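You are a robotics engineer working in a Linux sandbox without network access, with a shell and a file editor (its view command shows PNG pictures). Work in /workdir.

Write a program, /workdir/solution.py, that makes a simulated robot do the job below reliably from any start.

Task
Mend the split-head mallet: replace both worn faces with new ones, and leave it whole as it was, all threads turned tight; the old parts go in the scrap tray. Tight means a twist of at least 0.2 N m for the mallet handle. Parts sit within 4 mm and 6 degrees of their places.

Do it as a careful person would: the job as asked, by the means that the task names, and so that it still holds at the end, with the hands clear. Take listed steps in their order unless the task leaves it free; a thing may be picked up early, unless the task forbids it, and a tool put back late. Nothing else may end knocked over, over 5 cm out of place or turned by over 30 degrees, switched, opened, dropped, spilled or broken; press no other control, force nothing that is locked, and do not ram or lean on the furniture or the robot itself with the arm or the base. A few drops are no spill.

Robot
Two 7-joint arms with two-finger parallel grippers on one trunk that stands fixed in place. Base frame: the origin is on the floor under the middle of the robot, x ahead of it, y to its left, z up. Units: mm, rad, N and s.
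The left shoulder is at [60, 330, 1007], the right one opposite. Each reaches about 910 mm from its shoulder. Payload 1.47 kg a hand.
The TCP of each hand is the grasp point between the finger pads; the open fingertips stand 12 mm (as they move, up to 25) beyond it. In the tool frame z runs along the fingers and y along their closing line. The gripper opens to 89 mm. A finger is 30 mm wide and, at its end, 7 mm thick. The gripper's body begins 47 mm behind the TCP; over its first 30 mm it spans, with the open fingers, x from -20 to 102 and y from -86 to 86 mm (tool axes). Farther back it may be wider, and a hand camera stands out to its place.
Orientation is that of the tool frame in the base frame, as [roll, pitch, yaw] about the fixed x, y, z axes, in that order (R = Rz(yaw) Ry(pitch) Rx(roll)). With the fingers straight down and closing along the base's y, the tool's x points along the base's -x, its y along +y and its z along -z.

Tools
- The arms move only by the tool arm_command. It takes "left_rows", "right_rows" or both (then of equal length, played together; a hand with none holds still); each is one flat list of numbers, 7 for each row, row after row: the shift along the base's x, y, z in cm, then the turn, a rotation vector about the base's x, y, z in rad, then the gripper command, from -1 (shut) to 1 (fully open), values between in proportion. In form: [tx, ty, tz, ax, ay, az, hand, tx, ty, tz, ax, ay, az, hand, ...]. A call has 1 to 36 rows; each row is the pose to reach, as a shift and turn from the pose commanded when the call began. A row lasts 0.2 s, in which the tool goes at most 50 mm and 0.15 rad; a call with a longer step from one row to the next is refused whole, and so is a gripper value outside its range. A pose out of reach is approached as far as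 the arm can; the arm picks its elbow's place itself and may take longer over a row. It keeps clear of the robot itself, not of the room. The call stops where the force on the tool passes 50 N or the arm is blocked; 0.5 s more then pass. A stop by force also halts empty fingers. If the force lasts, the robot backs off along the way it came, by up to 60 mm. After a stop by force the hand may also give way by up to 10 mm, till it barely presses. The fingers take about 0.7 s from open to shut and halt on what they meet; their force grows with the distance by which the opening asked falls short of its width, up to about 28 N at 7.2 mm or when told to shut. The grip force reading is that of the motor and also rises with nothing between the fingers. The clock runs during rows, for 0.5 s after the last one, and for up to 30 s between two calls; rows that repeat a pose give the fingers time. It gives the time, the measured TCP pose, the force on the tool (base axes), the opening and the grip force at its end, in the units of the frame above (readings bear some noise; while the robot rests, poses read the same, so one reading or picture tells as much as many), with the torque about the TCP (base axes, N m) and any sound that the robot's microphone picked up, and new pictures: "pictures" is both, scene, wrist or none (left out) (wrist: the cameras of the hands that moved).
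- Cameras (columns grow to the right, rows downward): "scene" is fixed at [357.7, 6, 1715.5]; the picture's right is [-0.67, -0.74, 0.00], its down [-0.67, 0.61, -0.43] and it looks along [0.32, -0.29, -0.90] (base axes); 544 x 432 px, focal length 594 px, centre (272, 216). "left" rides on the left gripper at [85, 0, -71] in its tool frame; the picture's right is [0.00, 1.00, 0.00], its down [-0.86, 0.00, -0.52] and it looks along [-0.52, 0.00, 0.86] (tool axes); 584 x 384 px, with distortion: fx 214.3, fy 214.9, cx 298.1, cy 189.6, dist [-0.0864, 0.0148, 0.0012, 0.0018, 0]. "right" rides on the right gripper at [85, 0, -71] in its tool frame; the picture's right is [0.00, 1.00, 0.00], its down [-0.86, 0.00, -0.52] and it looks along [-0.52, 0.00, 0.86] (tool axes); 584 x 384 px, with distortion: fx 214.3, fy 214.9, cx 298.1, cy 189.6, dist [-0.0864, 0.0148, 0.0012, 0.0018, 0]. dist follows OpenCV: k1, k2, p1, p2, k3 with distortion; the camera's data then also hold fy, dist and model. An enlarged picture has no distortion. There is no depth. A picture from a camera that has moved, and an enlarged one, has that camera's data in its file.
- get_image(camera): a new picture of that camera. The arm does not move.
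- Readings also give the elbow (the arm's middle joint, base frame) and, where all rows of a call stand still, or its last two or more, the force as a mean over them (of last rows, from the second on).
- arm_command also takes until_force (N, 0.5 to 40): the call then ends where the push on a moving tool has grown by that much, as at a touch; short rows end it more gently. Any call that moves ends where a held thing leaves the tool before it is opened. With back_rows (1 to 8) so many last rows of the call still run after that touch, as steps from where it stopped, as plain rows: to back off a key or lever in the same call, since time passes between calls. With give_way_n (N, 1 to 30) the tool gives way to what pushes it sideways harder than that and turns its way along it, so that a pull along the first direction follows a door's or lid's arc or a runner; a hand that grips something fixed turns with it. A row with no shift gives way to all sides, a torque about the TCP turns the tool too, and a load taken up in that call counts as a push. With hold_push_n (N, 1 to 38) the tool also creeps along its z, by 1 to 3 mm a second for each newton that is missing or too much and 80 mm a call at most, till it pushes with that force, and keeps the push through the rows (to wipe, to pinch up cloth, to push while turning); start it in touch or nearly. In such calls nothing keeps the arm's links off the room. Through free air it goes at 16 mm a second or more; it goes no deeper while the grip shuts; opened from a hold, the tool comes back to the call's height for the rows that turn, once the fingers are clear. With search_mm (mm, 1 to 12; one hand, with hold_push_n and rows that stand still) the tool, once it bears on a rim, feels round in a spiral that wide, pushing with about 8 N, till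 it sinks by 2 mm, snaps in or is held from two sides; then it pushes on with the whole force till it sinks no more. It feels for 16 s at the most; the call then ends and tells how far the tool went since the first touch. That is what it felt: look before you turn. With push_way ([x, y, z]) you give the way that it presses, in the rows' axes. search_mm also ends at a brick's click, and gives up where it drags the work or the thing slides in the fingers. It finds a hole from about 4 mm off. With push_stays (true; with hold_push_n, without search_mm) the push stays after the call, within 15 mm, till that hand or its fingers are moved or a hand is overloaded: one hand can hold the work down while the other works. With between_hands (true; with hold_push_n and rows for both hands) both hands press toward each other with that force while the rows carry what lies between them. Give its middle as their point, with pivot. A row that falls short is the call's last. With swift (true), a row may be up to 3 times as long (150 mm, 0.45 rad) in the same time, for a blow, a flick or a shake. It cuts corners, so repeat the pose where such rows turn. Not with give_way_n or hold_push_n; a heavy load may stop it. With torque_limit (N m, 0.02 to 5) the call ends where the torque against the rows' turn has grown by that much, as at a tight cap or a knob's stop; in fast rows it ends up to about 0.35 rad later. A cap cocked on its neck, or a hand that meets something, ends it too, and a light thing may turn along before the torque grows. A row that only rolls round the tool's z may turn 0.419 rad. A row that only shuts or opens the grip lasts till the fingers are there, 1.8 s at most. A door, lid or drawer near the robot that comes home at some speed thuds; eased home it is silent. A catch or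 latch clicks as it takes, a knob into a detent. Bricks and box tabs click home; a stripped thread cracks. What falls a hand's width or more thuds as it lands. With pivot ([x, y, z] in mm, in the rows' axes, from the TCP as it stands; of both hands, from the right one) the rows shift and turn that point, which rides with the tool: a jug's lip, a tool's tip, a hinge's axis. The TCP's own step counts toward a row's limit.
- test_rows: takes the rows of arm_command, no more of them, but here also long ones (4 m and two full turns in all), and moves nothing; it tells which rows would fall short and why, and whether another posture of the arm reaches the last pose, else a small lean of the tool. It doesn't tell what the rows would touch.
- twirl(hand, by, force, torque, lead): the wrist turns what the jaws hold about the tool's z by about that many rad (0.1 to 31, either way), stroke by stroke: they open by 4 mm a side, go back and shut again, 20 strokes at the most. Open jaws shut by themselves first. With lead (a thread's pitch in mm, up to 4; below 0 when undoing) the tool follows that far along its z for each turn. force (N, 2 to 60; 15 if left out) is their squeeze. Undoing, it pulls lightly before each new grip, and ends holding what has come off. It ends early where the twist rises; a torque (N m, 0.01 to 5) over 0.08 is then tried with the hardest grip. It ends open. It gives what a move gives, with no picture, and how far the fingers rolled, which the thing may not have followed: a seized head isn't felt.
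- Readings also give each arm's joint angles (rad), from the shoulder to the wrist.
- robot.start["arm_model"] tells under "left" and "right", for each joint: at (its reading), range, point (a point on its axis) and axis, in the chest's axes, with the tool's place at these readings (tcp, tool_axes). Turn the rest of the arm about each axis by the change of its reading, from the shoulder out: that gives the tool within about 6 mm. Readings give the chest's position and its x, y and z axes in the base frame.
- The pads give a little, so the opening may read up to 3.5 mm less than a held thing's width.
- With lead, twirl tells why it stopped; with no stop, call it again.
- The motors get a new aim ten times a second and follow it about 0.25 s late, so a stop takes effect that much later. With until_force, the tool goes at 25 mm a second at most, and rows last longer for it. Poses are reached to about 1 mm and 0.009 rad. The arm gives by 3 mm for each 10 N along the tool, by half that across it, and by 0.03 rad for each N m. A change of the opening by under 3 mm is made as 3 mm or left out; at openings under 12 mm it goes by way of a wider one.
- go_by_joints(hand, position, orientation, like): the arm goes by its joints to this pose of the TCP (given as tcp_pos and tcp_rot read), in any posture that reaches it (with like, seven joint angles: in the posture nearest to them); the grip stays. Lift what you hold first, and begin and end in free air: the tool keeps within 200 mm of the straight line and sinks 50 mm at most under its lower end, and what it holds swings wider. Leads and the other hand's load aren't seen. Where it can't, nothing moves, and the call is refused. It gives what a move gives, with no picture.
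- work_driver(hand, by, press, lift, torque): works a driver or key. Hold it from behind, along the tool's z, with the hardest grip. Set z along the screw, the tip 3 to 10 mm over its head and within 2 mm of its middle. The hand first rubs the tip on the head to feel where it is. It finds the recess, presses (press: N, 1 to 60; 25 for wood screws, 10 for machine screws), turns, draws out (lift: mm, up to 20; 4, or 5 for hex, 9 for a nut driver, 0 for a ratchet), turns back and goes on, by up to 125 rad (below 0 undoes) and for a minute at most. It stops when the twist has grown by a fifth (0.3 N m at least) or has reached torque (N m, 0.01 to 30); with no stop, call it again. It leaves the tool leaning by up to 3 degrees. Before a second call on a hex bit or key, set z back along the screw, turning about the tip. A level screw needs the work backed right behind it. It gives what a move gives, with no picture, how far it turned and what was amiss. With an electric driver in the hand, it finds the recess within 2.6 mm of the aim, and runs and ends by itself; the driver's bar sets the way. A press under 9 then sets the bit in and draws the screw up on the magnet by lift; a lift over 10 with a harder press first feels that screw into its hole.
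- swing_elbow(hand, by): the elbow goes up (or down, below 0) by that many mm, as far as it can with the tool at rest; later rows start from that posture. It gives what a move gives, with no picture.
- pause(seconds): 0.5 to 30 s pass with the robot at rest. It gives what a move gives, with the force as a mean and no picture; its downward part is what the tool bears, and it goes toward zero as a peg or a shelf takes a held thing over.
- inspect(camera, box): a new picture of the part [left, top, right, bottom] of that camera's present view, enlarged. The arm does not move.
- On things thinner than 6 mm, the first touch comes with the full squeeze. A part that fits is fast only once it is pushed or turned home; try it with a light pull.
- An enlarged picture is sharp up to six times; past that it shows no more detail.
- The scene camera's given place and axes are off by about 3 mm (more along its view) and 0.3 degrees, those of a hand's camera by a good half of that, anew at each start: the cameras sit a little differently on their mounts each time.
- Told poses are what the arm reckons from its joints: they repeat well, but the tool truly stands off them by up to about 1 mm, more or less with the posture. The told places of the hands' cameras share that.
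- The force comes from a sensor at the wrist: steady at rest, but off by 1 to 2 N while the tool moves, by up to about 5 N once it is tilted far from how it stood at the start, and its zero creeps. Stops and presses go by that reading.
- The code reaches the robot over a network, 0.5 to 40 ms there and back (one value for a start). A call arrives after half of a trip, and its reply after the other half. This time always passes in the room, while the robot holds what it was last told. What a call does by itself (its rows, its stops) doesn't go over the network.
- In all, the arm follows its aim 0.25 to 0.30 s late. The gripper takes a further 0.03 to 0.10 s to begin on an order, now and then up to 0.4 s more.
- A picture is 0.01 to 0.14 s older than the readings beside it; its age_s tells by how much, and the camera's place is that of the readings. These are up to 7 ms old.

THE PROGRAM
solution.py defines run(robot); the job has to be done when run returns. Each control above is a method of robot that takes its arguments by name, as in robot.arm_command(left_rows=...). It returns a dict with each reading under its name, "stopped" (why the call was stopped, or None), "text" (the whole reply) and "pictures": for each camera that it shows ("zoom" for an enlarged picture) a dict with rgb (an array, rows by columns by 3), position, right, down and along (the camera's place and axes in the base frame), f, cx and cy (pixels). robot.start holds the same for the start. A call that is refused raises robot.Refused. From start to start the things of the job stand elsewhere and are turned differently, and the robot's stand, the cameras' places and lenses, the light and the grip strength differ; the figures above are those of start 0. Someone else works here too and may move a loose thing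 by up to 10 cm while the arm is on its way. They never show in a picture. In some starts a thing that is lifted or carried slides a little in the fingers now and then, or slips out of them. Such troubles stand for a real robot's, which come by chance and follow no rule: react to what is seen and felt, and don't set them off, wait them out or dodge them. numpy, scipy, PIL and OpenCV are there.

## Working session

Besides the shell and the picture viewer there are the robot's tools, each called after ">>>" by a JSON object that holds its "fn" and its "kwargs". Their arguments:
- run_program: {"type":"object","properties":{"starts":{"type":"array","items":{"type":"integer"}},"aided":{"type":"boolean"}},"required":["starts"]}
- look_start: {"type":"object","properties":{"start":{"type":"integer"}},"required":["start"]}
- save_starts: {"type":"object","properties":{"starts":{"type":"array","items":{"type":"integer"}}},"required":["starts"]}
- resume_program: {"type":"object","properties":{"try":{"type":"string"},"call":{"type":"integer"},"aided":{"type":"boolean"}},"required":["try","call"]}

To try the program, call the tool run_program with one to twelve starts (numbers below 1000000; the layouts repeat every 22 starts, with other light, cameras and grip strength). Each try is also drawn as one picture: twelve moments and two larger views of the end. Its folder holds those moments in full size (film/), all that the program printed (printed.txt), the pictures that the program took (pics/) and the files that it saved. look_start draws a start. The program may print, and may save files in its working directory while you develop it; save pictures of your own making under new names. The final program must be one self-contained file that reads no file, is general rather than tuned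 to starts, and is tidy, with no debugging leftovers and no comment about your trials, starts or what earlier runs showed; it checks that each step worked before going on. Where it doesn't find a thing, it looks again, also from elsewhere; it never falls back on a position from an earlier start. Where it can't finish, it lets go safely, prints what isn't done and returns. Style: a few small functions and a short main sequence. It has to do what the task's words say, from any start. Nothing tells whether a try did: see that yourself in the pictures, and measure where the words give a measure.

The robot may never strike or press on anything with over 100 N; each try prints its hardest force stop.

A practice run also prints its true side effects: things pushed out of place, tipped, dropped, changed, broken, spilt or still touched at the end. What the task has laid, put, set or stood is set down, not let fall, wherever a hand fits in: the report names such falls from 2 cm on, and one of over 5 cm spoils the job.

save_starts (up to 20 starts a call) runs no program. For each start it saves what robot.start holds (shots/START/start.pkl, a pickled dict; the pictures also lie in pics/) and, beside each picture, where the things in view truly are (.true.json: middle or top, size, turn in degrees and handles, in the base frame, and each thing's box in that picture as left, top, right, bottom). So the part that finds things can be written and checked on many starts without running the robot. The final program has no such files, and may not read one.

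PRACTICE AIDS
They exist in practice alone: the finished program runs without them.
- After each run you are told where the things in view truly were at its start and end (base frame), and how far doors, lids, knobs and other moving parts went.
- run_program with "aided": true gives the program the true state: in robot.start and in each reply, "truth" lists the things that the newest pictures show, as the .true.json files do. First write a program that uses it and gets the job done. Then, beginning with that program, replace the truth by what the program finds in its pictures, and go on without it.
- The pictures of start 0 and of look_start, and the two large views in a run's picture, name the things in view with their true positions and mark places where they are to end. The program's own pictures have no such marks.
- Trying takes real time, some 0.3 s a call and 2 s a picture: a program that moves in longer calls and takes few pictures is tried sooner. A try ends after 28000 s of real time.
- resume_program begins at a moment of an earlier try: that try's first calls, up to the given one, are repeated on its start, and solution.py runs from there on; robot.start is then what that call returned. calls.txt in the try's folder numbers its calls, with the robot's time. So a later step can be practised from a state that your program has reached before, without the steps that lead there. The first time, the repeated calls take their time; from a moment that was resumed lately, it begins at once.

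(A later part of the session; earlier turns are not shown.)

```bash
cd /workdir && cat b.sh && cat src/core.py
```

```text
cd /workdir && cat src/core.py src/vision.py src/steps.py src/dev.py > solution.py && python -m pyflakes solution.py 2>/dev/null; python -c "import ast;ast.parse(open('solution.py').read())"; wc -l solution.py
"""Mend the split-head mallet: handle off, jaw off, worn faces out, new faces in, jaw on, handle on.

The right hand does the work and the looking; the left hand holds the handle meanwhile.
Lengths are in mm and angles in degrees, except for joint angles and the robot's own calls.
"""
from collections import namedtuple

import cv2
import numpy as np
from scipy.optimize import least_squares
from scipy.spatial.transform import Rotation

UP = np.array([0.0, 0.0, 1.0])
SHOULDER = np.array([60.0, -330.0, 1007.0])
WORKSPACE = np.array([690.0, -220.0, 740.0])
WRIST_DOWN = [0, 0.2, 0, 2.0, 0, 0.85, 0]
WRIST_OVER = [0.6, 0.6, -0.8, 2.2, 2.5, 0.6, -2.2]
WRIST_UNDER = [0, 0.5, 0, 2.2, 0, -0.8, 0]

# The mallet in its holder: x across the head, y along it, z up from the bench.
SCREWS = np.array([(x, y, 13.2) for x in (-34.22, 34.22) for y in (-52.14, 52.14)])
AXIS, BOSS_TOP, THREAD_START, STUD_TOP, HANDLE_GRIP = 36.0, 69.0, 76.0, 82.0, 243.0
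FACE_LENGTH, FACE_END, PITCH, FERRULE = 34.0, 52.0, 1.75, 34.7
FACE_WIDTH, BOSS_WIDTH, KNOB_WIDTH, SHAFT_WIDTH = 37.5, 28.0, 27.0, 24.0
CRADLE, HOVER = -123.0, 140.0

# Stud, crown, plate and cradle as boxes (x, y, half length, half width, top), and the hand's hull.
FIXTURES = [(0, 0, 6, 6, STUD_TOP), (0, 0, 38, 45, 37), (0, 0, 42, 60, 12), (CRADLE, 0, 23, 55, 37)]
HAND = np.array([(x, y, z) for z, back, front, half in (
    (24, -15, 15, 31), (0, -15, 15, 39), (-25, -15, 15, 54), (-47, -20, 20, 64), (-62, -30, 102, 30),
    (-77, -30, 30, 64), (-120, -40, 40, 50)) for x in (back, front) for y in np.linspace(-half, half, 7)])

# Colours are logarithms, less those of the bench: lightness, red over green, green over blue.
TINT = np.array([(1 / 3, 1 / 3, 1 / 3), (1, -1, 0), (0, 1, -1)]).T
BRIGHT, DARK, WARM = np.full(3, 1 / 3), np.full(3, -1 / 3), np.array([1, 0.5, -1])
Kind = namedtuple("Kind", "name colour size", defaults=[None])
JAW = Kind("jaw", lambda light, red, yellow: (red < -0.21) & (yellow < -0.25), (42, 76))
TRAY = Kind("scrap tray", lambda light, red, yellow: red > 0.17, (99, 130))
NEW = Kind("new face", lambda light, red, yellow: yellow - red + light / 4 > 0.11)
WORN = Kind("worn face", lambda light, red, yellow: (abs(red + 0.015) < 0.05) & (abs(yellow + 0.12) < 0.08))
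WOOD = Kind("bench", lambda light, red, yellow: np.hypot(red, yellow) < 0.06)
SEATED = Kind("seated face", lambda light, red, yellow: yellow - red > 0.015)
WALL = Kind("wall", lambda light, red, yellow: yellow < -0.12)


class Failed(Exception):
    """A step did not work."""


def vec(*values):
    return np.array(values, float)


def turn(axis, degrees):
    return Rotation.from_rotvec(np.radians(degrees) * np.asarray(axis, float)).as_matrix()


def heading(azimuth):
    return turn(UP, azimuth)[:, 0]


def azimuth_of(v):
    return np.degrees(np.arctan2(v[1], v[0]))


def level(v):
    return v * (1, 1, 0)


def aim(azimuth, tilt=0.0):
    """Fingers down with the camera towards azimuth, then tilted up that way."""
    return turn(UP, azimuth) @ turn((0, 1, 0), -tilt) @ np.diag([1.0, -1.0, -1.0])


def reach(opening):
    """How far the fingertips stand beyond the TCP at this opening."""
    return np.sqrt(55.0 ** 2 - (opening / 2 - 9.0) ** 2) - 30.0


def end_grip(end, out, side, slant, past=4.0):
    """The pose that holds a face by its outer 12 mm, coming from side at slant to its axis."""
    s, c = np.sin(np.radians(slant)), np.cos(np.radians(slant))
    z, x = -c * out - s * side, s * out - c * side
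    return end - 12 * out - past * side - reach(FACE_WIDTH) * z + 15 * x, np.column_stack([x, np.cross(z, x), z])


class Arm:
    """One arm, moved to absolute poses; each reply is checked for a lost load."""

    def __init__(self, robot, hand):
        self.robot, self.hand, self.grip, self.load = robot, hand, 1.0, None
        self.read(robot.start)

    def read(self, reply, goal=None):
        self.stopped = reply["stopped"] or ""
        self.pos = vec(*reply[self.hand + "_tcp_pos"])
        self.rot = Rotation.from_euler("xyz", reply[self.hand + "_tcp_rot"]).as_matrix()
        self.opening = reply[self.hand + "_opening"]
        self.force = vec(*reply[self.hand + "_wrist_force"])
        self.roll = reply[self.hand + "_joint angles"][6]
        self.goal, self.goal_rot = goal if goal and not self.stopped and self.near(*goal) else (self.pos, self.rot)
        if self.load and self.opening < self.load:
            self.load = None
            raise Failed(f"the {self.hand} hand has lost its part")

    def near(self, pos, rot):
        return np.linalg.norm(self.pos - pos) < 4 and Rotation.from_matrix(self.rot @ rot.T).magnitude() < 0.04

    def rest(self):
        self.read(self.robot.pause(seconds=0.5), (self.goal, self.goal_rot))

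    def glide(self, shift, spin=(0, 0, 0), step=35.0, **options):
        """Shift the tool and spin it by a rotation vector, in even rows."""
        shift, spin = vec(*shift), vec(*spin)
        count = int(min(36, 1 + max(np.linalg.norm(shift) / step, np.linalg.norm(spin) / 0.13)))
        rows = [float(v) for k in np.arange(1, count + 1) / count
                for v in (*(k * shift / 10), *(k * spin), self.grip)]
        reply = self.robot.arm_command(**{self.hand + "_rows": rows}, **options)
        self.read(reply, (self.goal + shift, Rotation.from_rotvec(spin).as_matrix() @ self.goal_rot))

    def move(self, pos=None, rot=None, step=35.0):
        pos = self.goal if pos is None else pos
        rot = self.goal_rot if rot is None else rot
        for _ in range(2):
            self.glide(pos - self.goal, Rotation.from_matrix(rot @ self.goal_rot.T).as_rotvec(), step)
            if self.near(pos, rot):
                return
            if self.stopped:
                break
        raise Failed(f"the {self.hand} arm did not get to {pos.round()} {self.stopped}")

    def by_joints(self, pos, rot, like):
        angles = Rotation.from_matrix(rot).as_euler("xyz")
        self.read(self.robot.go_by_joints(hand=self.hand, position=pos.tolist(),
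                                          orientation=angles.tolist(), like=like))
        if not self.near(pos, rot):
            self.move(pos, rot)

    def way_round(self, azimuth):
        """The turn about the vertical (rad) to this azimuth that the wrist has room for."""
        angle = np.radians((azimuth - azimuth_of(self.goal_rot[:, 0]) + 180) % 360 - 180)
        return min(angle + vec(-2, 0, 2) * np.pi, key=lambda a: abs(self.roll - a))

    def swing(self, azimuth):
        angle = self.way_round(azimuth)
        parts = 1 + int(abs(angle) / 4.5)
        for _ in range(parts):
            self.glide((0, 0, 0), UP * angle / parts)

    def touch(self, shift, force, step):
        """Creep along shift; tell whether something stops the tool, twice at the same place."""
        end, last = self.goal + shift, None
        for _ in range(6):
            self.glide(end - self.goal, step=step, until_force=force)
            if not self.stopped or last is not None and np.linalg.norm(self.pos - last) < 0.8:
                break
            last = self.pos
        return bool(self.stopped)

    def open(self, opening):
        self.grip, self.load = opening / 44.5 - 1, None
        self.glide((0, 0, 0))

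    def grasp(self, width, slack=4):
        self.grip, self.load = -1.0, None
        self.glide((0, 0, 0))
        if abs(self.opening - width) > slack:
            self.open(min(self.opening + 12, 89))
            raise Failed(f"the {self.hand} hand has not gripped its part")
        self.load = width - slack - 1

    def twirl(self, **options):
        """Twirl what is between the fingers; tell how far they rolled (rad)."""
        self.load = None
        reply = self.robot.twirl(hand=self.hand, force=30, **options)
        self.read(reply)
        self.grip = -1.0 if "held" in self.stopped else self.opening / 44.5 - 1
        return abs(reply["fingers rolled"])
```

```bash
cd /workdir && cat src/vision.py
```

```text
class View:
    """A picture and its camera, corrected by the error (shift, turn) of the camera's mount."""

    def __init__(self, picture, error=np.zeros(6), wood=np.zeros(3)):
        self.picture, self.wood = picture, wood
        told = np.array([picture[key] for key in ("right", "down", "along")])
        self.origin = picture["position"] + error[:3] @ told
        self.axes = Rotation.from_rotvec(error[3:6]).as_matrix().T @ told

    def project(self, points):
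        lens = self.picture
        x, y, depth = np.moveaxis((points - self.origin) @ self.axes.T, -1, 0)
        x, y = np.array([x, y]) / np.maximum(depth, 1.0)
        k1, k2, p1, p2, k3 = lens.get("dist", np.zeros(5))
        r2 = x * x + y * y
        gain = 1 + r2 * (k1 + r2 * (k2 + r2 * k3)) + 2 * (p1 * y + p2 * x)
        return np.stack([lens["f"] * (x * gain + p2 * r2) + lens["cx"],
                         lens.get("fy", lens["f"]) * (y * gain + p1 * r2) + lens["cy"]], -1)

    def shows(self, point):
        pixel, size = self.project(point), vec(*self.picture["rgb"].shape[1::-1])
        return np.all(abs(pixel - size / 2) < size / 2 - 18)

    def plan(self, centre, half, scale=1, azimuth=0):
        """A level rectangle round centre, as log colours, and the place of each of its pixels."""
        x, y = np.meshgrid(*[np.arange(-round(h * scale), round(h * scale) + 1) / scale for h in half])
        grid = centre + np.dstack([x, y, 0 * x]) @ turn(UP, azimuth).T
        shrink = self.picture["f"] / np.linalg.norm(self.origin - centre) / scale
        rgb = cv2.GaussianBlur(np.float32(self.picture["rgb"]), (0, 0), 0.45 * shrink)
        pixels = np.float32(np.clip(self.project(grid), -9, 999))
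        flat = cv2.remap(rgb, pixels, None, cv2.INTER_LINEAR, borderMode=cv2.BORDER_REPLICATE)
        return np.log(flat + 4), grid

    def tints(self, centre, half, azimuth=0):
        image = cv2.GaussianBlur(self.plan(centre, half, 1, azimuth)[0], (0, 0), 1)
        return np.moveaxis(image @ TINT - self.wood, -1, 0)

    def mask(self, kind, centre, half, azimuth=0):
        """Where a level rectangle has the colour of this kind of thing."""
        light, red, yellow = self.tints(centre, half, azimuth)
        wooden = WOOD.colour(light, red, yellow)
        return np.float32(kind.colour(light - (np.median(light[wooden]) if wooden.any() else 0), red, yellow))

    def share(self, kind, centre, half, azimuth=0):
        return self.mask(kind, centre, half, azimuth).mean()

    def distance(self, kind, start, azimuth, half_width):
        """How far from start a strip towards azimuth first has this kind's colour."""
        strip = self.mask(kind, start + 250 * heading(azimuth), (250, half_width), azimuth)
        return np.argmax(np.r_[strip.mean(axis=0) > 0.7, True])

    def patches(self, kind, centre, half):
        """Middle and azimuth of each patch on the bench with this kind's colour and size."""
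        mask, wooden = (self.mask(k, centre, (half, half)) for k in (kind, WOOD))
        mask = cv2.morphologyEx(np.uint8(mask), cv2.MORPH_OPEN, np.ones((3, 3)))
        found = []
        for contour in cv2.findContours(mask, cv2.RETR_EXTERNAL, cv2.CHAIN_APPROX_SIMPLE)[0]:
            (x, y), sides, angle = cv2.minAreaRect(contour)
            around = cv2.getRectSubPix(wooden, (int(max(sides)) + 70,) * 2, (x, y))
            if np.abs(np.sort(sides) - kind.size).max() < 13 and around.mean() > 0.15:
                found.append((centre + (x - half, y - half, 0), angle + 90 * (sides[1] > sides[0])))
        return sorted(found, key=lambda patch: np.linalg.norm(patch[0] - centre))

    def blobs(self, kind, centre, half, least):
        """Middles of face-sized blobs of this kind's colour, the clearest first."""
        r = np.hypot(*np.mgrid[-26:27, -26:27])
        core, rim = r < 17, abs(r - 23) < 3
        score = cv2.filter2D(self.mask(kind, centre, half), -1, core / core.sum() - 0.7 * rim / rim.sum())
        while score.max() > least:
            x, y = cv2.minMaxLoc(score)[3]
            cv2.circle(score, (x, y), 32, 0, -1)
            yield centre + (x - half[0], y - half[1], 0)

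    def outline(self, guess, radius, search, shade=BRIGHT, facing=None, square=None, scale=5):
        """Middle and score (up to 1) of a level disc that has more of shade than its surround.

        With square, it is a square turned to that azimuth; with facing, only that side counts.
        """
        image, grid = self.plan(guess, [search + radius + 3] * 2, scale, square or 0)
        gy, gx = np.gradient(cv2.GaussianBlur(image @ np.float32(shade), (0, 0), 1.5) * scale)
        steep, size = np.hypot(gx, gy) + 0.05, round(radius * scale) + 6
        r = np.linalg.norm(np.mgrid[-size:size + 1, -size:size + 1], 2 if square is None else 12, axis=0)
        ny, nx = np.gradient(r)
        ring = np.exp(-0.5 * (r - radius * scale) ** 2)
        if facing is not None:
            ring *= nx * facing[0] + ny * facing[1] > 0.25
        score = -(cv2.filter2D(gx / steep, -1, ring * nx) + cv2.filter2D(gy / steep, -1, ring * ny)) / ring.sum()
        score[np.linalg.norm(grid - guess, axis=2) > search] = 0
        near = np.linalg.norm(grid - grid.reshape(-1, 3)[score.argmax()], axis=2) < 1.5
        weight = near * (np.maximum(score - 0.93 * score.max(), 0) + 1e-9)
        return np.tensordot(weight, grid, 2) / weight.sum(), score.max()

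    def face(self, guess, shade):
        """Middle, score and azimuth of the axis (None if it stands) of a face seen from above."""
        fits = [(*self.outline(guess, 18.5 if a is not None else 20.2, 16, shade, square=a, scale=2), a)
                for a in (None, *range(0, 90, 5))]
        middle, score, azimuth = max(fits, key=lambda fit: fit[1])
        if azimuth is not None:
            across, along = np.std(np.gradient(self.tints(middle, (13, 13), azimuth)[0]), axis=(1, 2))
            azimuth += 90 * (along > across)
        return middle, score, azimuth


class Site:
    """What the arm's camera has learnt: the bench's colour, the places of things and its own error."""

    def __init__(self, arm):
        self.arm, self.wood, self.tray, self.parked = arm, np.zeros(3), None, False
        self.camera = View(arm.robot.start["pictures"][arm.hand])
        self.camera.origin = (self.camera.origin - arm.pos) @ arm.rot
        self.camera.axes = self.camera.axes @ arm.rot
        self.assume(WORKSPACE, 0)

    def assume(self, origin, azimuth):
        self.sightings, self.error, self.origin, self.azimuth = [], np.zeros(6), origin, azimuth

    def at(self, *offset):
        return self.origin + turn(UP, self.azimuth) @ offset

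    def local(self, points):
        return (points - self.origin) @ turn(UP, self.azimuth)

    def above(self, point, height=HOVER):
        return level(point) + (self.origin[2] + height) * UP

    def aim(self, azimuth, tilt=0.0):
        return aim(self.azimuth + azimuth, tilt)

    def look(self, centre=None, radius=None):
        """A picture from where the hand is; with a centre, enlarged round it."""
        arm = self.arm
        arm.rest()
        if centre is None:
            return View(arm.robot.get_image(camera=arm.hand)["pictures"][arm.hand], self.error, self.wood)
        cross = centre + radius * np.array([(0, 0, 0), (1, 0, 0), (0, 1, 0), (-1, 0, 0), (0, -1, 0)])
        pixels = self.camera.project((cross - arm.pos) @ arm.rot)
        size = vec(*self.camera.picture["rgb"].shape[1::-1])
        half = size * np.clip(np.abs(pixels - pixels[0]).max() / size[1], 1 / 12, 0.49)
        middle = np.clip(pixels[0], half, size - half)
        box = [int(v) for v in (*(middle - half), *(middle + half))]
        return View(arm.robot.inspect(camera=arm.hand, box=box)["pictures"]["zoom"], self.error, self.wood)

    def travel(self, pos, rot):
        """Go to a pose above the work; a wide turn of the hand is made where the arm has room."""
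        arm, azimuth = self.arm, azimuth_of(rot[:, 0])
        if abs(arm.way_round(azimuth)) > 2:
            arm.move(self.at(-70, 0, 160), aim(azimuth_of(arm.rot[:, 0])))
            arm.swing(azimuth)
        arm.move(pos, rot)

    def look_down(self, spot, radius):
        """An enlarged picture from as nearly above a spot as the arm has room for."""
        x, y, _ = self.local(spot)
        rot = aim(azimuth_of(spot - SHOULDER), 15)
        self.travel(self.at(min(x, 50), np.clip(y, self.wall + 150, 240), 235) - rot @ self.camera.origin, rot)
        return self.look(spot, radius)

    def lookout(self, y):
        """A wide picture of the bench."""
        self.travel(self.at(-115, y, 270), self.aim(0, 25))
        return self.look()

    def survey(self):
        """Measure where the side wall is, and the edge and foot of the leaning leaflet."""
        view = self.lookout(-150)
        self.wall = -100 - view.distance(WALL, self.at(-40, -100, 0), self.azimuth - 90, 80)
        self.edge = self.wall + 25 + view.distance(WALL, self.at(112, self.wall + 25, 30), self.azimuth + 90, 6)
        self.foot = 60 + view.distance(WALL, self.at(60, self.edge + 15, 0), self.azimuth, 8)

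    def room(self, points, others=None):
        """How far points stay from the wall and the leaflet; with other faces, from all things too."""
        x, y, z = self.local(points).T
        gaps = [y - self.wall, np.maximum(self.foot + 0.3 * z - x, self.edge - y)]
        if others is not None:
            boxes = [(*self.local(other)[:2], 18, 18, 36) for other in others]
            for bx, by, length, width, top in boxes + FIXTURES + [(*self.local(self.tray)[:2], 55, 55, 26)]:
                gaps.append(np.max([abs(x - bx) - length, abs(y - by) - width, z - top], axis=0))
        return np.min(gaps)

    def sight(self, view, search=4):
        """Refit to the holder's screws in this view; give how far off they still seem in it."""
        seen = []
        for screw in SCREWS:
            spot, score = view.outline(self.at(*screw), 3.5, search)
            if score > 0.62 and view.shows(spot):
                seen.append((view.picture, screw, view.axes @ (spot - view.origin)))
        self.sightings += seen
        prior = np.r_[np.zeros(6), self.origin, self.azimuth]
        spread = np.r_[[1.8] * 3, [0.0025] * 3, 10, 10, 10, 5]

        def misses(fit, sightings):
            for picture, screw, ray in sightings:
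                camera, spot = View(picture, fit), fit[6:9] + turn(UP, fit[9]) @ screw
                ray = ray @ camera.axes
                yield camera.origin + ray * (spot[2] - camera.origin[2]) / ray[2] - spot

        def cost(x):
            return np.r_[np.ravel(list(misses(prior + x * spread, self.sightings))) / 0.3, x]

        fit = prior + spread * least_squares(cost, np.zeros(10), loss="soft_l1", f_scale=2, max_nfev=30).x
        self.error, self.origin, self.azimuth = fit[:6], fit[6:9], fit[9]
        view.__init__(view.picture, self.error, self.wood)
        return np.mean(list(misses(fit, seen)) or [np.zeros(3)], axis=0)
```

```bash
cd /workdir && cat src/steps.py
```

```text
def find_mallet(site):
    """Find the mallet's head by its colour, and make sure of it by the holder's screws."""
    for side in (0, 130, -130):
        site.arm.by_joints(WORKSPACE + (-110, side - 30, 350), aim(0, 30), [0.1, 0, 0, 2, 0, 0.5, 0])
        site.wood = np.zeros(3)
        view = site.look()
        site.wood = view.wood = np.median(view.tints(WORKSPACE, (110, 220)), axis=(1, 2))
        for middle, azimuth in view.patches(JAW, WORKSPACE + 48 * UP, 350):
            site.assume(middle - 48 * UP, azimuth % 180 - 90)
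            site.sight(site.look(site.at(0, 0, 10), 80), search=11)
            NOTE('mallet', site.origin, site.azimuth, len(site.sightings))
            if len(site.sightings) > 1:
                return
    raise Failed("the mallet is not to be seen")


def find(site, kind, guess):
    """The loose jaw or the tray from right above: the view, its middle and its length's azimuth."""
    def spots():
        if guess is not None:
            yield guess
        for y in (60, -150, 150, 0):
            yield from (middle for middle, _ in site.lookout(y).patches(kind, site.at(0, 0, 24), 420))

    for spot in spots():
        if np.linalg.norm(level(spot - site.origin)) > 30:
            view = site.look_down(spot, 130)
            for middle, azimuth in view.patches(kind, spot, 130):
                if np.linalg.norm(middle - spot) < 25:
                    return view, middle, azimuth
    raise Failed(f"the {kind.name} is not to be seen")


def faces_in(site, view, kind, least):
    """What looks like a face of this kind on the bench in a wide view."""
    return [spot for spot in view.blobs(kind, site.at(0, 0, 26), (185, 350), least) if site.room(spot) > 8]


def find_stud(site):
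    """The tip of the crown's stud; a crown that has rolled in the holder is set straight first."""
    arm = site.arm
    for _ in range(3):
        view = site.look_down(site.at(0, 0, 25), 60)
        drift = site.sight(view)
        tip, score = view.outline(site.at(0, 0, STUD_TOP - 1), 5.8, 16, (1, 0, 0))
        off = level(tip - drift - site.origin)
        NOTE('stud', off, score, 'drift', drift, 'M', site.origin, site.azimuth)
        if score > 0.4 and np.linalg.norm(off) < 1.6:
            return site.origin + off, view
        for azimuth in (-90, 0):
            site.travel(site.at(0, 0, 130), site.aim(azimuth))
            arm.open(60)
            arm.move(site.at(0, 0, BOSS_TOP + 2 + reach(12)), step=15)
            arm.grasp(12, slack=89)
            arm.open(40)
            arm.move(site.at(0, 0, 130), step=15)
    raise Failed("the crown does not lie straight in the holder")


def shows_metal(site, view, side):
    """Whether the jaw or the bare crown shows where a face's inner half belongs."""
    return view.share(JAW, site.at(0, 27 * side, 30), (8, 6), site.azimuth) > 0.6


def pluck(site, point, pos, rot, opening, width, slack=4):
    """Feel down to a grip and lift the part; give where this point of it is in the tool's axes."""
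    arm = site.arm
    arm.open(opening)
    site.travel(site.above(pos), rot)
    arm.move(pos + 40 * UP, step=20)
    if arm.touch(-40 * UP, 4, 2.5):
        arm.move(arm.pos + 4 * UP)
    held = (point - arm.pos) @ arm.rot
    arm.grasp(width, slack)
    arm.move(site.above(arm.goal), step=10)
    return held


def set_down(site, pos, rot, margin):
    """Feel down with the held part till it rests at about this pose, and let go."""
    arm = site.arm
    site.travel(site.above(pos), rot)
    arm.move(pos + margin * UP, step=15)
    if not arm.touch(-(margin + 10) * UP, 3, 1.5):
        raise Failed("the part did not come to rest")
    NOTE('down', arm.pos - pos)
    arm.open(arm.opening + 10)
    arm.move(site.above(arm.goal))


def put_aside(site):
    """Set down what the hand holds on the freest part of the bench beside the holder."""
    view = site.lookout(-130)
    spots = [site.at(x, y, 0) for x in (-70, -110, -30) for y in (-160, -200, -120)]
    spot = max(spots, key=lambda spot: view.share(WOOD, spot, (50, 50)))
    set_down(site, spot + 35 * UP, site.aim(0), 35)


def unscrew_handle(site):
    arm = site.arm
    arm.move(site.at(-90, -90, 300), site.aim(-90))
    arm.move(site.at(0, -70, HANDLE_GRIP))
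    site.sight(site.look(site.at(0, 0, 10), 70))
    arm.move(site.at(0, 0, HANDLE_GRIP), step=15)
    for azimuth in (-90, 0, 90, 180):
        arm.swing(site.azimuth + azimuth)
        site.sight(site.look(site.at(0, 0, 10), 70))
    NOTE('M', site.origin, site.azimuth, site.error, len(site.sightings))
    arm.move(site.at(0, 0, HANDLE_GRIP), site.aim(180))
    arm.open(40)
    remaining = 2 * np.pi * (THREAD_START - BOSS_TOP) / PITCH + 1.5
    for _ in range(6):
        remaining -= arm.twirl(by=-max(remaining, 3), lead=-PITCH)
        if remaining < 0.5 or arm.stopped:
            down = arm.goal
            arm.grasp(KNOB_WIDTH)
            arm.glide(site.at(0, 0, HANDLE_GRIP + 25) - down, step=4)
            arm.rest()
            NOTE('off?', remaining, arm.force)
            if arm.force[2] > -4.5:
                return
            arm.move(down, step=4)
    raise Failed("the handle has not come off")


def meeting(site):
    """Where the right hand holds the handle's knob, and the left its shaft, as it changes hands."""
    knob = site.at(-100, 20, HANDLE_GRIP + 22)
    return knob, aim(50), knob - 120 * UP, aim(-40, 85)


def hand_over(site, left):
    right = site.arm
    knob, knob_rot, shaft, shaft_rot = meeting(site)
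    right.move(knob, step=15)
    right.swing(50)
    right.move(knob, knob_rot)
    left.open(60)
    left.move(shaft - 90 * shaft_rot[:, 2], shaft_rot)
    left.move(shaft, step=15)
    left.grasp(SHAFT_WIDTH)
    right.open(45)
    right.move(knob + 75 * UP)
    left.move(site.at(-125, 440, 143), aim(-15, 75))


def take_back(site, left):
    right = site.arm
    knob, knob_rot, shaft, shaft_rot = meeting(site)
    site.travel(knob + 75 * UP, knob_rot)
    right.open(75)
    left.move(shaft, shaft_rot)
    right.move(knob, step=15)
    right.grasp(KNOB_WIDTH)
    left.open(60)
    left.move(shaft - 100 * shaft_rot[:, 2])
    left.move(vec(520, 250, 1000), aim(-30, 75))


def take_jaw(site, boss=None, azimuth=None):
    """Lift the jaw by its boss, which is looked for unless given; give the boss in the tool's axes."""
    if boss is None:
        _, middle, azimuth = find(site, JAW, site.at(CRADLE, 0, 24))
        boss, score = site.look(middle, 45).outline(site.above(middle, 35), 7, 10, DARK)
        NOTE('jaw', site.local(middle), azimuth, site.local(boss), score)
        if score < 0.5:
            raise Failed("the jaw does not lie boss up")
    pos = boss + (reach(BOSS_WIDTH) - 11) * UP
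    return pluck(site, boss, pos, aim((azimuth + 135) % 180 - 135), 45, BOSS_WIDTH)


def park_jaw(site):
    """Take the jaw from the stud, or from where it has fallen, and set it on the cradle."""
    stud, view = find_stud(site)
    if shows_metal(site, view, 1) and shows_metal(site, view, -1):
        take_jaw(site, stud + BOSS_TOP * UP, site.azimuth + 90)
    else:
        take_jaw(site)
    set_down(site, site.at(CRADLE, 0, 50), site.aim(-90), 15)
    site.parked = True


def roomiest(site, grips, others):
    """Of these grips from above, the one that leaves the hand and the arm most room, and that room."""
    def room(grip):
        pos, rot = grip
        wrist, slew = pos - 250 * rot[:, 2], rot[:, 0] @ heading(azimuth_of(pos - SHOULDER))
        return min(site.room(pos + HAND @ rot.T, others), site.local(wrist)[1] - site.wall - 135,
                   715 - np.linalg.norm(wrist - SHOULDER), 200 * (slew + 0.7), 12 + slew - 20 * rot[2, 2] - 20)

    best = max(grips, key=room)
    NOTE('room', room(best), azimuth_of(best[1][:, 0]), best[1][:, 2])
    return best, room(best)


def take_from_crown(site, side):
    out = heading(site.azimuth + 90 * side)
    end = site.at(0, side * FACE_END, AXIS)
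    return pluck(site, end - FACE_LENGTH / 2 * out, *end_grip(end, out, UP, 90, past=7), 52, 42, 12)


def take_from_bench(site, middle, axis, others):
    """Grip a face round its middle from above, whether it stands (axis is None) or lies."""
    leans = np.eye(3), turn((0, 1, 0), -20), turn((1, 0, 0), -25), turn((-0.7, -0.7, 0), 30)
    azimuths = np.arange(0, 360, 30) if axis is None else axis + np.arange(0, 360, 90)
    grips = [(middle + (reach(FACE_WIDTH) - 7) * lean @ UP, lean @ aim(azimuth))
             for lean in leans for azimuth in azimuths]
    return pluck(site, middle, *roomiest(site, grips, others)[0], 56, 42, 12)


def take_worn_face(site):
    """Take a worn face out of the crown, or else from where it has fallen."""
    _, view = find_stud(site)
    for side in (1, -1):
        if not shows_metal(site, view, side) and view.share(SEATED, site.at(0, 36 * side, 52), (12, 12)) < 0.5:
            return take_from_crown(site, side)
    for y in (0, 150, -150):
        view = site.lookout(y)
        for spot in faces_in(site, view, WORN, 0.4)[:6]:
            if view.share(TRAY, spot, (45, 45)) < 0.3:
                middle, score, axis = site.look_down(spot, 50).face(site.above(spot, 19), DARK)
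                NOTE('worn?', site.local(spot), site.local(middle), score, axis)
                if score > 0.45:
                    return take_from_bench(site, middle, axis, faces_in(site, view, NEW, 0.55))
    raise Failed("a worn face is not to be seen")


def scrap_faces(site):
    """Lay worn faces in the tray till it holds two."""
    for _ in range(4):
        view, site.tray, azimuth = find(site, TRAY, site.tray)
        NOTE('in tray', 1 - view.share(TRAY, site.tray, (54, 39), azimuth))
        if view.share(TRAY, site.tray, (54, 39), azimuth) < 0.76:
            return
        held = take_worn_face(site)
        view, site.tray, azimuth = find(site, TRAY, site.tray)
        azimuth = (azimuth + 30) % 180 - 30
        spots = [site.tray + x * heading(azimuth) for x in (-34, 14)]
        first, second = (view.share(TRAY, spot, (16, 36), azimuth) for spot in spots)
        rot = turn(np.cross(heading(azimuth_of(site.tray - SHOULDER)), UP), 15) @ aim(azimuth)
        set_down(site, spots[int(second > first + 0.15)] - rot @ held, rot, 22)
    raise Failed("the worn faces are not both in the tray")


def take_standing(site, top, others):
    """Take a standing face by its upper end with the tilted hand; tell whether there was room for it."""
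    arm, straight = site.arm, azimuth_of(top - SHOULDER)

    def room(slew):
        pos, rot = end_grip(top, UP, -heading(straight + slew), 65)
        return site.room(pos + HAND @ rot.T, others)

    slew = max([*range(-30, -7, 2), *range(6, 37, 2)], key=lambda slew: min(room(slew), 15) - abs(slew - 12) / 10)
    NOTE('approach', site.wall, site.edge, site.foot, slew, room(slew))
    if room(slew) < 1:
        return False
    side = -heading(straight + slew)
    pos, rot = end_grip(top, UP, side, 65)
    drawn_back = pos + 170 * UP - max(top[0] - 620, 0) * heading(straight)
    posture = WRIST_OVER if slew > 0 else WRIST_UNDER
    arm.open(48)
    arm.by_joints(drawn_back, rot, posture)
    arm.by_joints(pos + 130 * UP + 10 * side, rot, posture)
    for height in (45, 0):
        top, score = site.look(top, 40).outline(top, 18.5, 12)
        NOTE('face', top, score)
        if score < 0.5:
            raise Failed("the new face is no longer where it was")
        pos, rot = end_grip(top, UP, side, 65)
        arm.move(pos + height * UP, step=20 if height else 10)
    arm.grasp(FACE_WIDTH, 2)
    arm.move(pos + 100 * UP, step=15)
    arm.move(drawn_back)
    return True


def take_new_face(site, done):
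    """Take the nearest new face by an end and give the grip's slant; one that is hemmed in is moved first."""
    for y in (-150, -150, 0, -190, 150, -150, -150):
        faces = [spot for spot in faces_in(site, site.lookout(y), NEW, 0.55)
                 if all(np.linalg.norm(spot - site.at(0, 45 * side, 26)) > 28 for side in done)]
        if not faces:
            continue
        spot, *others = sorted(faces, key=lambda face: face[0])
        top, score = site.look(spot, 45).outline(site.above(spot, FACE_LENGTH), 18.5, 16)
        NOTE('new', site.local(spot), site.local(top), score, len(others))
        if score > 0.55 and take_standing(site, top, others):
            ready(site)
            return 65
        middle, score, axis = site.look_down(spot, 50).face(site.above(spot, 19), BRIGHT)
        NOTE('lying?', site.local(middle), score, axis)
        if axis is not None:
            outs = heading(axis), -heading(axis)
            grip, room = roomiest(site, [end_grip(middle + 17 * out, out, UP, 90, past=7) for out in outs], others)
            if room > 0:
                pluck(site, middle, *grip, 50, FACE_WIDTH, 2)
                return 90
        take_from_bench(site, middle, axis, others)
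        put_aside(site)
    raise Failed("a new face is not to be had")


def seat_face(site, side, slant):
    """Slide the held face against the end of its pocket, then lower it in."""
    arm = site.arm
    out = heading(site.azimuth + 90 * side)
    pos, rot = end_grip(site.at(0, side * FACE_END, AXIS), out, site.aim(0, 12) @ -UP, slant, 7 if slant == 90 else 4)
    site.travel(pos + 7 * out + 90 * UP, rot)
    arm.move(pos + 7 * out + 10 * UP, step=20)
    arm.touch(-13 * out, 1.0, 0.5)
    for force in (2, 4):
        arm.move(arm.pos + 0.5 * out)
        arm.touch((pos[2] - 6 - arm.pos[2]) * UP, force, 1)
        if arm.pos[2] < pos[2] + 4:
            break
    NOTE('seat', arm.pos - pos)
    arm.open(48)
    arm.move(arm.goal + 10 * out + 90 * UP, step=15)
    arm.move(site.at(-40, 0, 160), site.aim(90 * side))


def seated(site, view, side):
    middle, score, axis = view.face(site.at(0, 37 * side, AXIS), BRIGHT)
    x, y, _ = site.local(middle)
    NOTE('seated?', side, x, y, score, axis)
    return score > 0.6 and np.hypot(x, y - 37 * side) < 3.5 and abs((axis or 0) - site.azimuth - 90) < 9


def renew_faces(site):
    """Seat new faces till both pockets hold one; a face that lies askew is taken out again."""
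    for _ in range(8):
        _, view = find_stud(site)
        done = [side for side in (1, -1) if seated(site, view, side)]
        if len(done) == 2:
            return
        side = -1 if done == [1] else 1
        if shows_metal(site, view, side):
            seat_face(site, side, take_new_face(site, done))
        else:
            take_from_crown(site, side)
            put_aside(site)
    raise Failed("the new faces are not both seated")


def hops():
    """Places to try round a target, nearest first."""
    return [vec(0, 0, 0)] * 2 + [0.6 * np.sqrt(k) * heading(137.5 * k) for k in range(2, 26)]


def fit_jaw(site):
    """Feel the jaw down over the stud, and see that both faces have stayed in place under it."""
    arm = site.arm
    stud, _ = find_stud(site)
    site.parked = False
    seat = stud + BOSS_TOP * UP - site.aim(-90) @ (take_jaw(site) * (1, 0, 1))
    arm.move(seat + 58 * UP, site.aim(-90))
    for hop in hops():
        arm.move(seat + hop + 51 * UP, step=10)
        arm.touch(-58 * UP, 3, 2)
        NOTE('jaw down', arm.pos - seat)
        if arm.pos[2] < seat[2] + 9:
            break
        arm.move(level(arm.goal) + (seat[2] + 51) * UP, step=10)
    else:
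        raise Failed("the jaw does not go over the stud")
    arm.open(45)
    arm.move(seat + 58 * UP, step=15)
    stud, view = find_stud(site)
    for side in (1, -1):
        inside, beyond = (view.share(SEATED, site.at(0, y * side, 50), (10, 3), site.azimuth) for y in (46, 60))
        NOTE('ends', shows_metal(site, view, side), inside, beyond)
        if not shows_metal(site, view, side) or inside < 0.6 or beyond > 0.4:
            raise Failed("the jaw does not lie on both faces")
    return stud


def ready(site):
    site.arm.by_joints(site.at(-95, -130, 200), aim(0, 10), WRIST_DOWN)


def renew_head(site):
    """Open the head, change its faces and close it; after a mishap, go on from how things then lie."""
    for tries_left in range(6, -1, -1):
        try:
            if not site.parked:
                park_jaw(site)
            scrap_faces(site)
            renew_faces(site)
            return fit_jaw(site)
        except Failed as trouble:
            NOTE('RETRY', trouble)
            site.arm.glide(max(0, site.origin[2] + 170 - site.arm.pos[2]) * UP, step=20)
            ready(site)
            if site.arm.load:
                put_aside(site)
            if not tries_left:
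                raise


def screw_handle(site, stud):
    arm = site.arm
    arm.swing(150)
    arm.move(site.at(-72, 0, 205), aim(150))
    if not arm.touch(-45 * UP, 3, 2):
        raise Failed("the handle's end did not reach the bench")
    length = arm.pos[2] - site.origin[2]
    clear = (length + STUD_TOP + 4) * UP
    NOTE('length', length)
    arm.move(site.at(-72, 0, 0) + clear)

    def ferrule():
        guess = arm.pos - (length - FERRULE) * UP
        view = site.look(guess - 25 * UP, 34)
        drift = site.sight(view)
        middle, score = view.outline(guess, 12, 14, WARM, facing=arm.rot[:, 0])
        NOTE('ferrule', middle - arm.pos, score, drift, 'to stud', middle - drift - stud)
        return middle, drift

    hang = ferrule()[0] - arm.pos
    arm.move(rot=Rotation.align_vectors([-UP], [hang])[0].as_matrix() @ arm.rot)
    arm.move(stud + clear, step=15)
    for hop in hops():
        middle, drift = ferrule()
        arm.move(level(arm.pos + stud + drift + hop - middle) + (site.origin[2] * UP + clear))
        arm.touch(-14 * UP, 3, 1.5)
        nut = arm.pos[2] - site.origin[2] - length
        NOTE('nut at', nut)
        if nut < (STUD_TOP + THREAD_START) / 2:
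            break
        ferrule()
        arm.move(level(arm.goal) + site.origin[2] * UP + clear)
    else:
        raise Failed("the handle does not go onto the stud")
    for _ in range(3):
        before = arm.pos[2]
        arm.glide(-1.3 * UP, -4.6 * UP)
        arm.touch(-3 * UP, 3, 1)
        NOTE('sunk', before - arm.pos[2])
        if arm.pos[2] < before - 0.5:
            break
        arm.glide(1.5 * UP, 4.6 * UP)
        arm.touch(-5 * UP, 3, 1)
    arm.open(36)
    arm.move(level(stud) + arm.goal[2] * UP, aim(azimuth_of(arm.rot[:, 0])))
    for _ in range(3):
        rolled = arm.twirl(by=31, lead=PITCH, torque=0.4)
        NOTE('tight', rolled, arm.pos[2] - site.origin[2] - length, arm.stopped)
        if arm.stopped:
            break
    if "torque" not in arm.stopped:
        raise Failed("the handle is not tight")
    arm.open(89)
    arm.move(site.at(0, 0, HANDLE_GRIP), aim(azimuth_of(arm.rot[:, 0])))
    arm.swing(0)
    arm.move(site.at(-120, 0, 250), step=20)


def run(robot):
    right, left = Arm(robot, "right"), Arm(robot, "left")
    site = Site(right)
    try:
        left.by_joints(vec(520, 250, 1000), aim(-30, 75), [0.3, 0.4, 0, 1.9, 0, -0.5, 0])
        find_mallet(site)
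        unscrew_handle(site)
        hand_over(site, left)
        site.survey()
        stud = renew_head(site)
        take_back(site, left)
        screw_handle(site, stud)
        NOTE(site.look() and 'END')
    except Failed as trouble:
        print("FAILED", trouble)
        NOTE("FAILED", trouble)
        for camera in ("right", "left", "scene"):
            robot.get_image(camera=camera)
```

```bash
cd /workdir && cat src/dev.py; cat tl.sh; cat mv.py; ls; ls tries | tail -30
```

```text
import json as _json, traceback as _tb
class Spy:
    def __init__(s, robot):
        s.r, s.start, s.Refused, s.n = robot, robot.start, robot.Refused, 0
        if not (s.start.get('pictures') or {}).get('right'): s.start = dict(s.start, pictures=robot.get_image(camera='right')['pictures'])
        s.f = open('log.txt', 'w'); s.j = open('calls.jsonl', 'w'); s.seen = {}; s.truth = robot.start.get('truth', [])
    def note(s, *a): print('#', *a, file=s.f, flush=True)
    def __getattr__(s, name):
        def call(**kw):
            r = getattr(s.r, name)(**kw); s.n += 1
            st = [f for f in _tb.extract_stack()[:-1] if f.name not in ('<module>',)][-9:]
            names = [f.name for f in st]
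            if 'run' in names: names = names[names.index('run') + 1:]
            h = kw.get('hand') or kw.get('camera') or ('left' if 'left_rows' in kw else 'right')
            if h == 'scene': h = 'right'
            rec = {k: v for k, v in r.items() if k not in ('pictures', 'text')}; rec.update(n=s.n, call=name, by=names, hand=h)
            s.j.write(_json.dumps(rec, default=lambda o: np.asarray(o).tolist()) + '\n'); s.j.flush()
            if name in ('get_image', 'inspect'):
                s.truth = r.get('truth', [])
                T = [f"{t['name'].replace('mallet ', '')}{[round(v) for v in t.get('centre', t.get('top'))]}/{t['yaw']:.0f}/{t.get('tilt')}" for t in s.truth
                     if t['name'] not in ('scrap tray',) and s.seen.get((t['name'], str(t.get('centre', t.get('top'))), t.get('tilt'))) is None]
                for t in s.truth: s.seen[(t['name'], str(t.get('centre', t.get('top'))), t.get('tilt'))] = 1
                print(s.n, name, h[0], '>'.join(names[-3:]), *T, file=s.f, flush=True)
            else:
                R = Rotation.from_euler('xyz', r[h + '_tcp_rot']).as_matrix()
                print(s.n, f"{r['time_s']:.0f}s", h[0], '>'.join(n for n in names if n != 'glide'), r[h + '_tcp_pos'], f"az{azimuth_of(R[:, 0]):.0f}", 'F', r[h + '_wrist_force'], 'o', r[h + '_opening'],
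                      'q', np.round(r[h + '_joint angles'], 1).tolist(), (r['stopped'] or '')[-60:], file=s.f, flush=True)
            return r
        return call
_run = run
np.set_printoptions(precision=2, suppress=True, linewidth=200)
def NOTE(*a): SPY.note(*[round(float(v), 2) if isinstance(v, (float, np.floating)) else v for v in a])
def run(robot):
    global SPY
    SPY = Spy(robot)
    try: _run(SPY)
    except Exception:
        SPY.note(_tb.format_exc()); print(_tb.format_exc()[-400:])
# tl.sh run nlines : the calls before the failure
sed '/# FAILED/q' runs/$1/log.txt | tail -$2 | sed 's/run>//; s/, /,/g' | cut -c1-${3:-170}
grep -A1 "# FAILED" runs/$1/log.txt | tail -1 | cut -c1-220
# things that moved while far from both hands' work, and in-hand slides
import sys,json,glob,numpy as np
for f in sorted(glob.glob(f'runs/{sys.argv[1]}*/calls.jsonl')):
    first=None; out=[]; seen=set()
    for l in open(f):
        c=json.loads(l)
        if 'left the tool' in (c.get('stopped') or ''): out.append(f"SLIP {c['n']} {c['hand']} {'>'.join(c['by'][1:])} z{c[c['hand']+'_tcp_pos'][2]-740:.0f} t{c['time_s']:.0f}")
        for t in c.get('truth',[]):
            if t['name'] in('new face','scrap tray','mallet leaflet','nail set') and (t['name']!='new face' or t['centre'][2]<765):
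                k=(t['name'],round(t['centre'][0]),round(t['centre'][1]))
                if not any(k[0]==s[0] and abs(k[1]-s[1])+abs(k[2]-s[2])<5 for s in seen):
                    if sum(s[0]==k[0] for s in seen)>=(2 if k[0]=='new face' else 1): out.append(f"MOVED {c['n']} {k} {'>'.join(c['by'][1:2])}")
                    seen.add(k)
    if out: print(f.split('/')[1],*out,sep=' | ')
aided.py
b.sh
c1.py
crop.py
ds.py
exp.py
k2.py
k3.py
k4.py
kin.py
lib.py
meas.py
mv.py
p.sh
pics
runs
shots
slips.py
solution.py
src
src_018
src_021
start0
t.py
t2.py
t3.py
tile.py
tl.sh
v1.py
v2.py
v3.py
vt.pyls: cannot access 'tries': No such file or directory
```

```bash
cd /workdir && sh b.sh && ls runs | tail -5
```

```text
900 solution.py
022_start71
022_start77
022_start80
022_start84
023_start66
```

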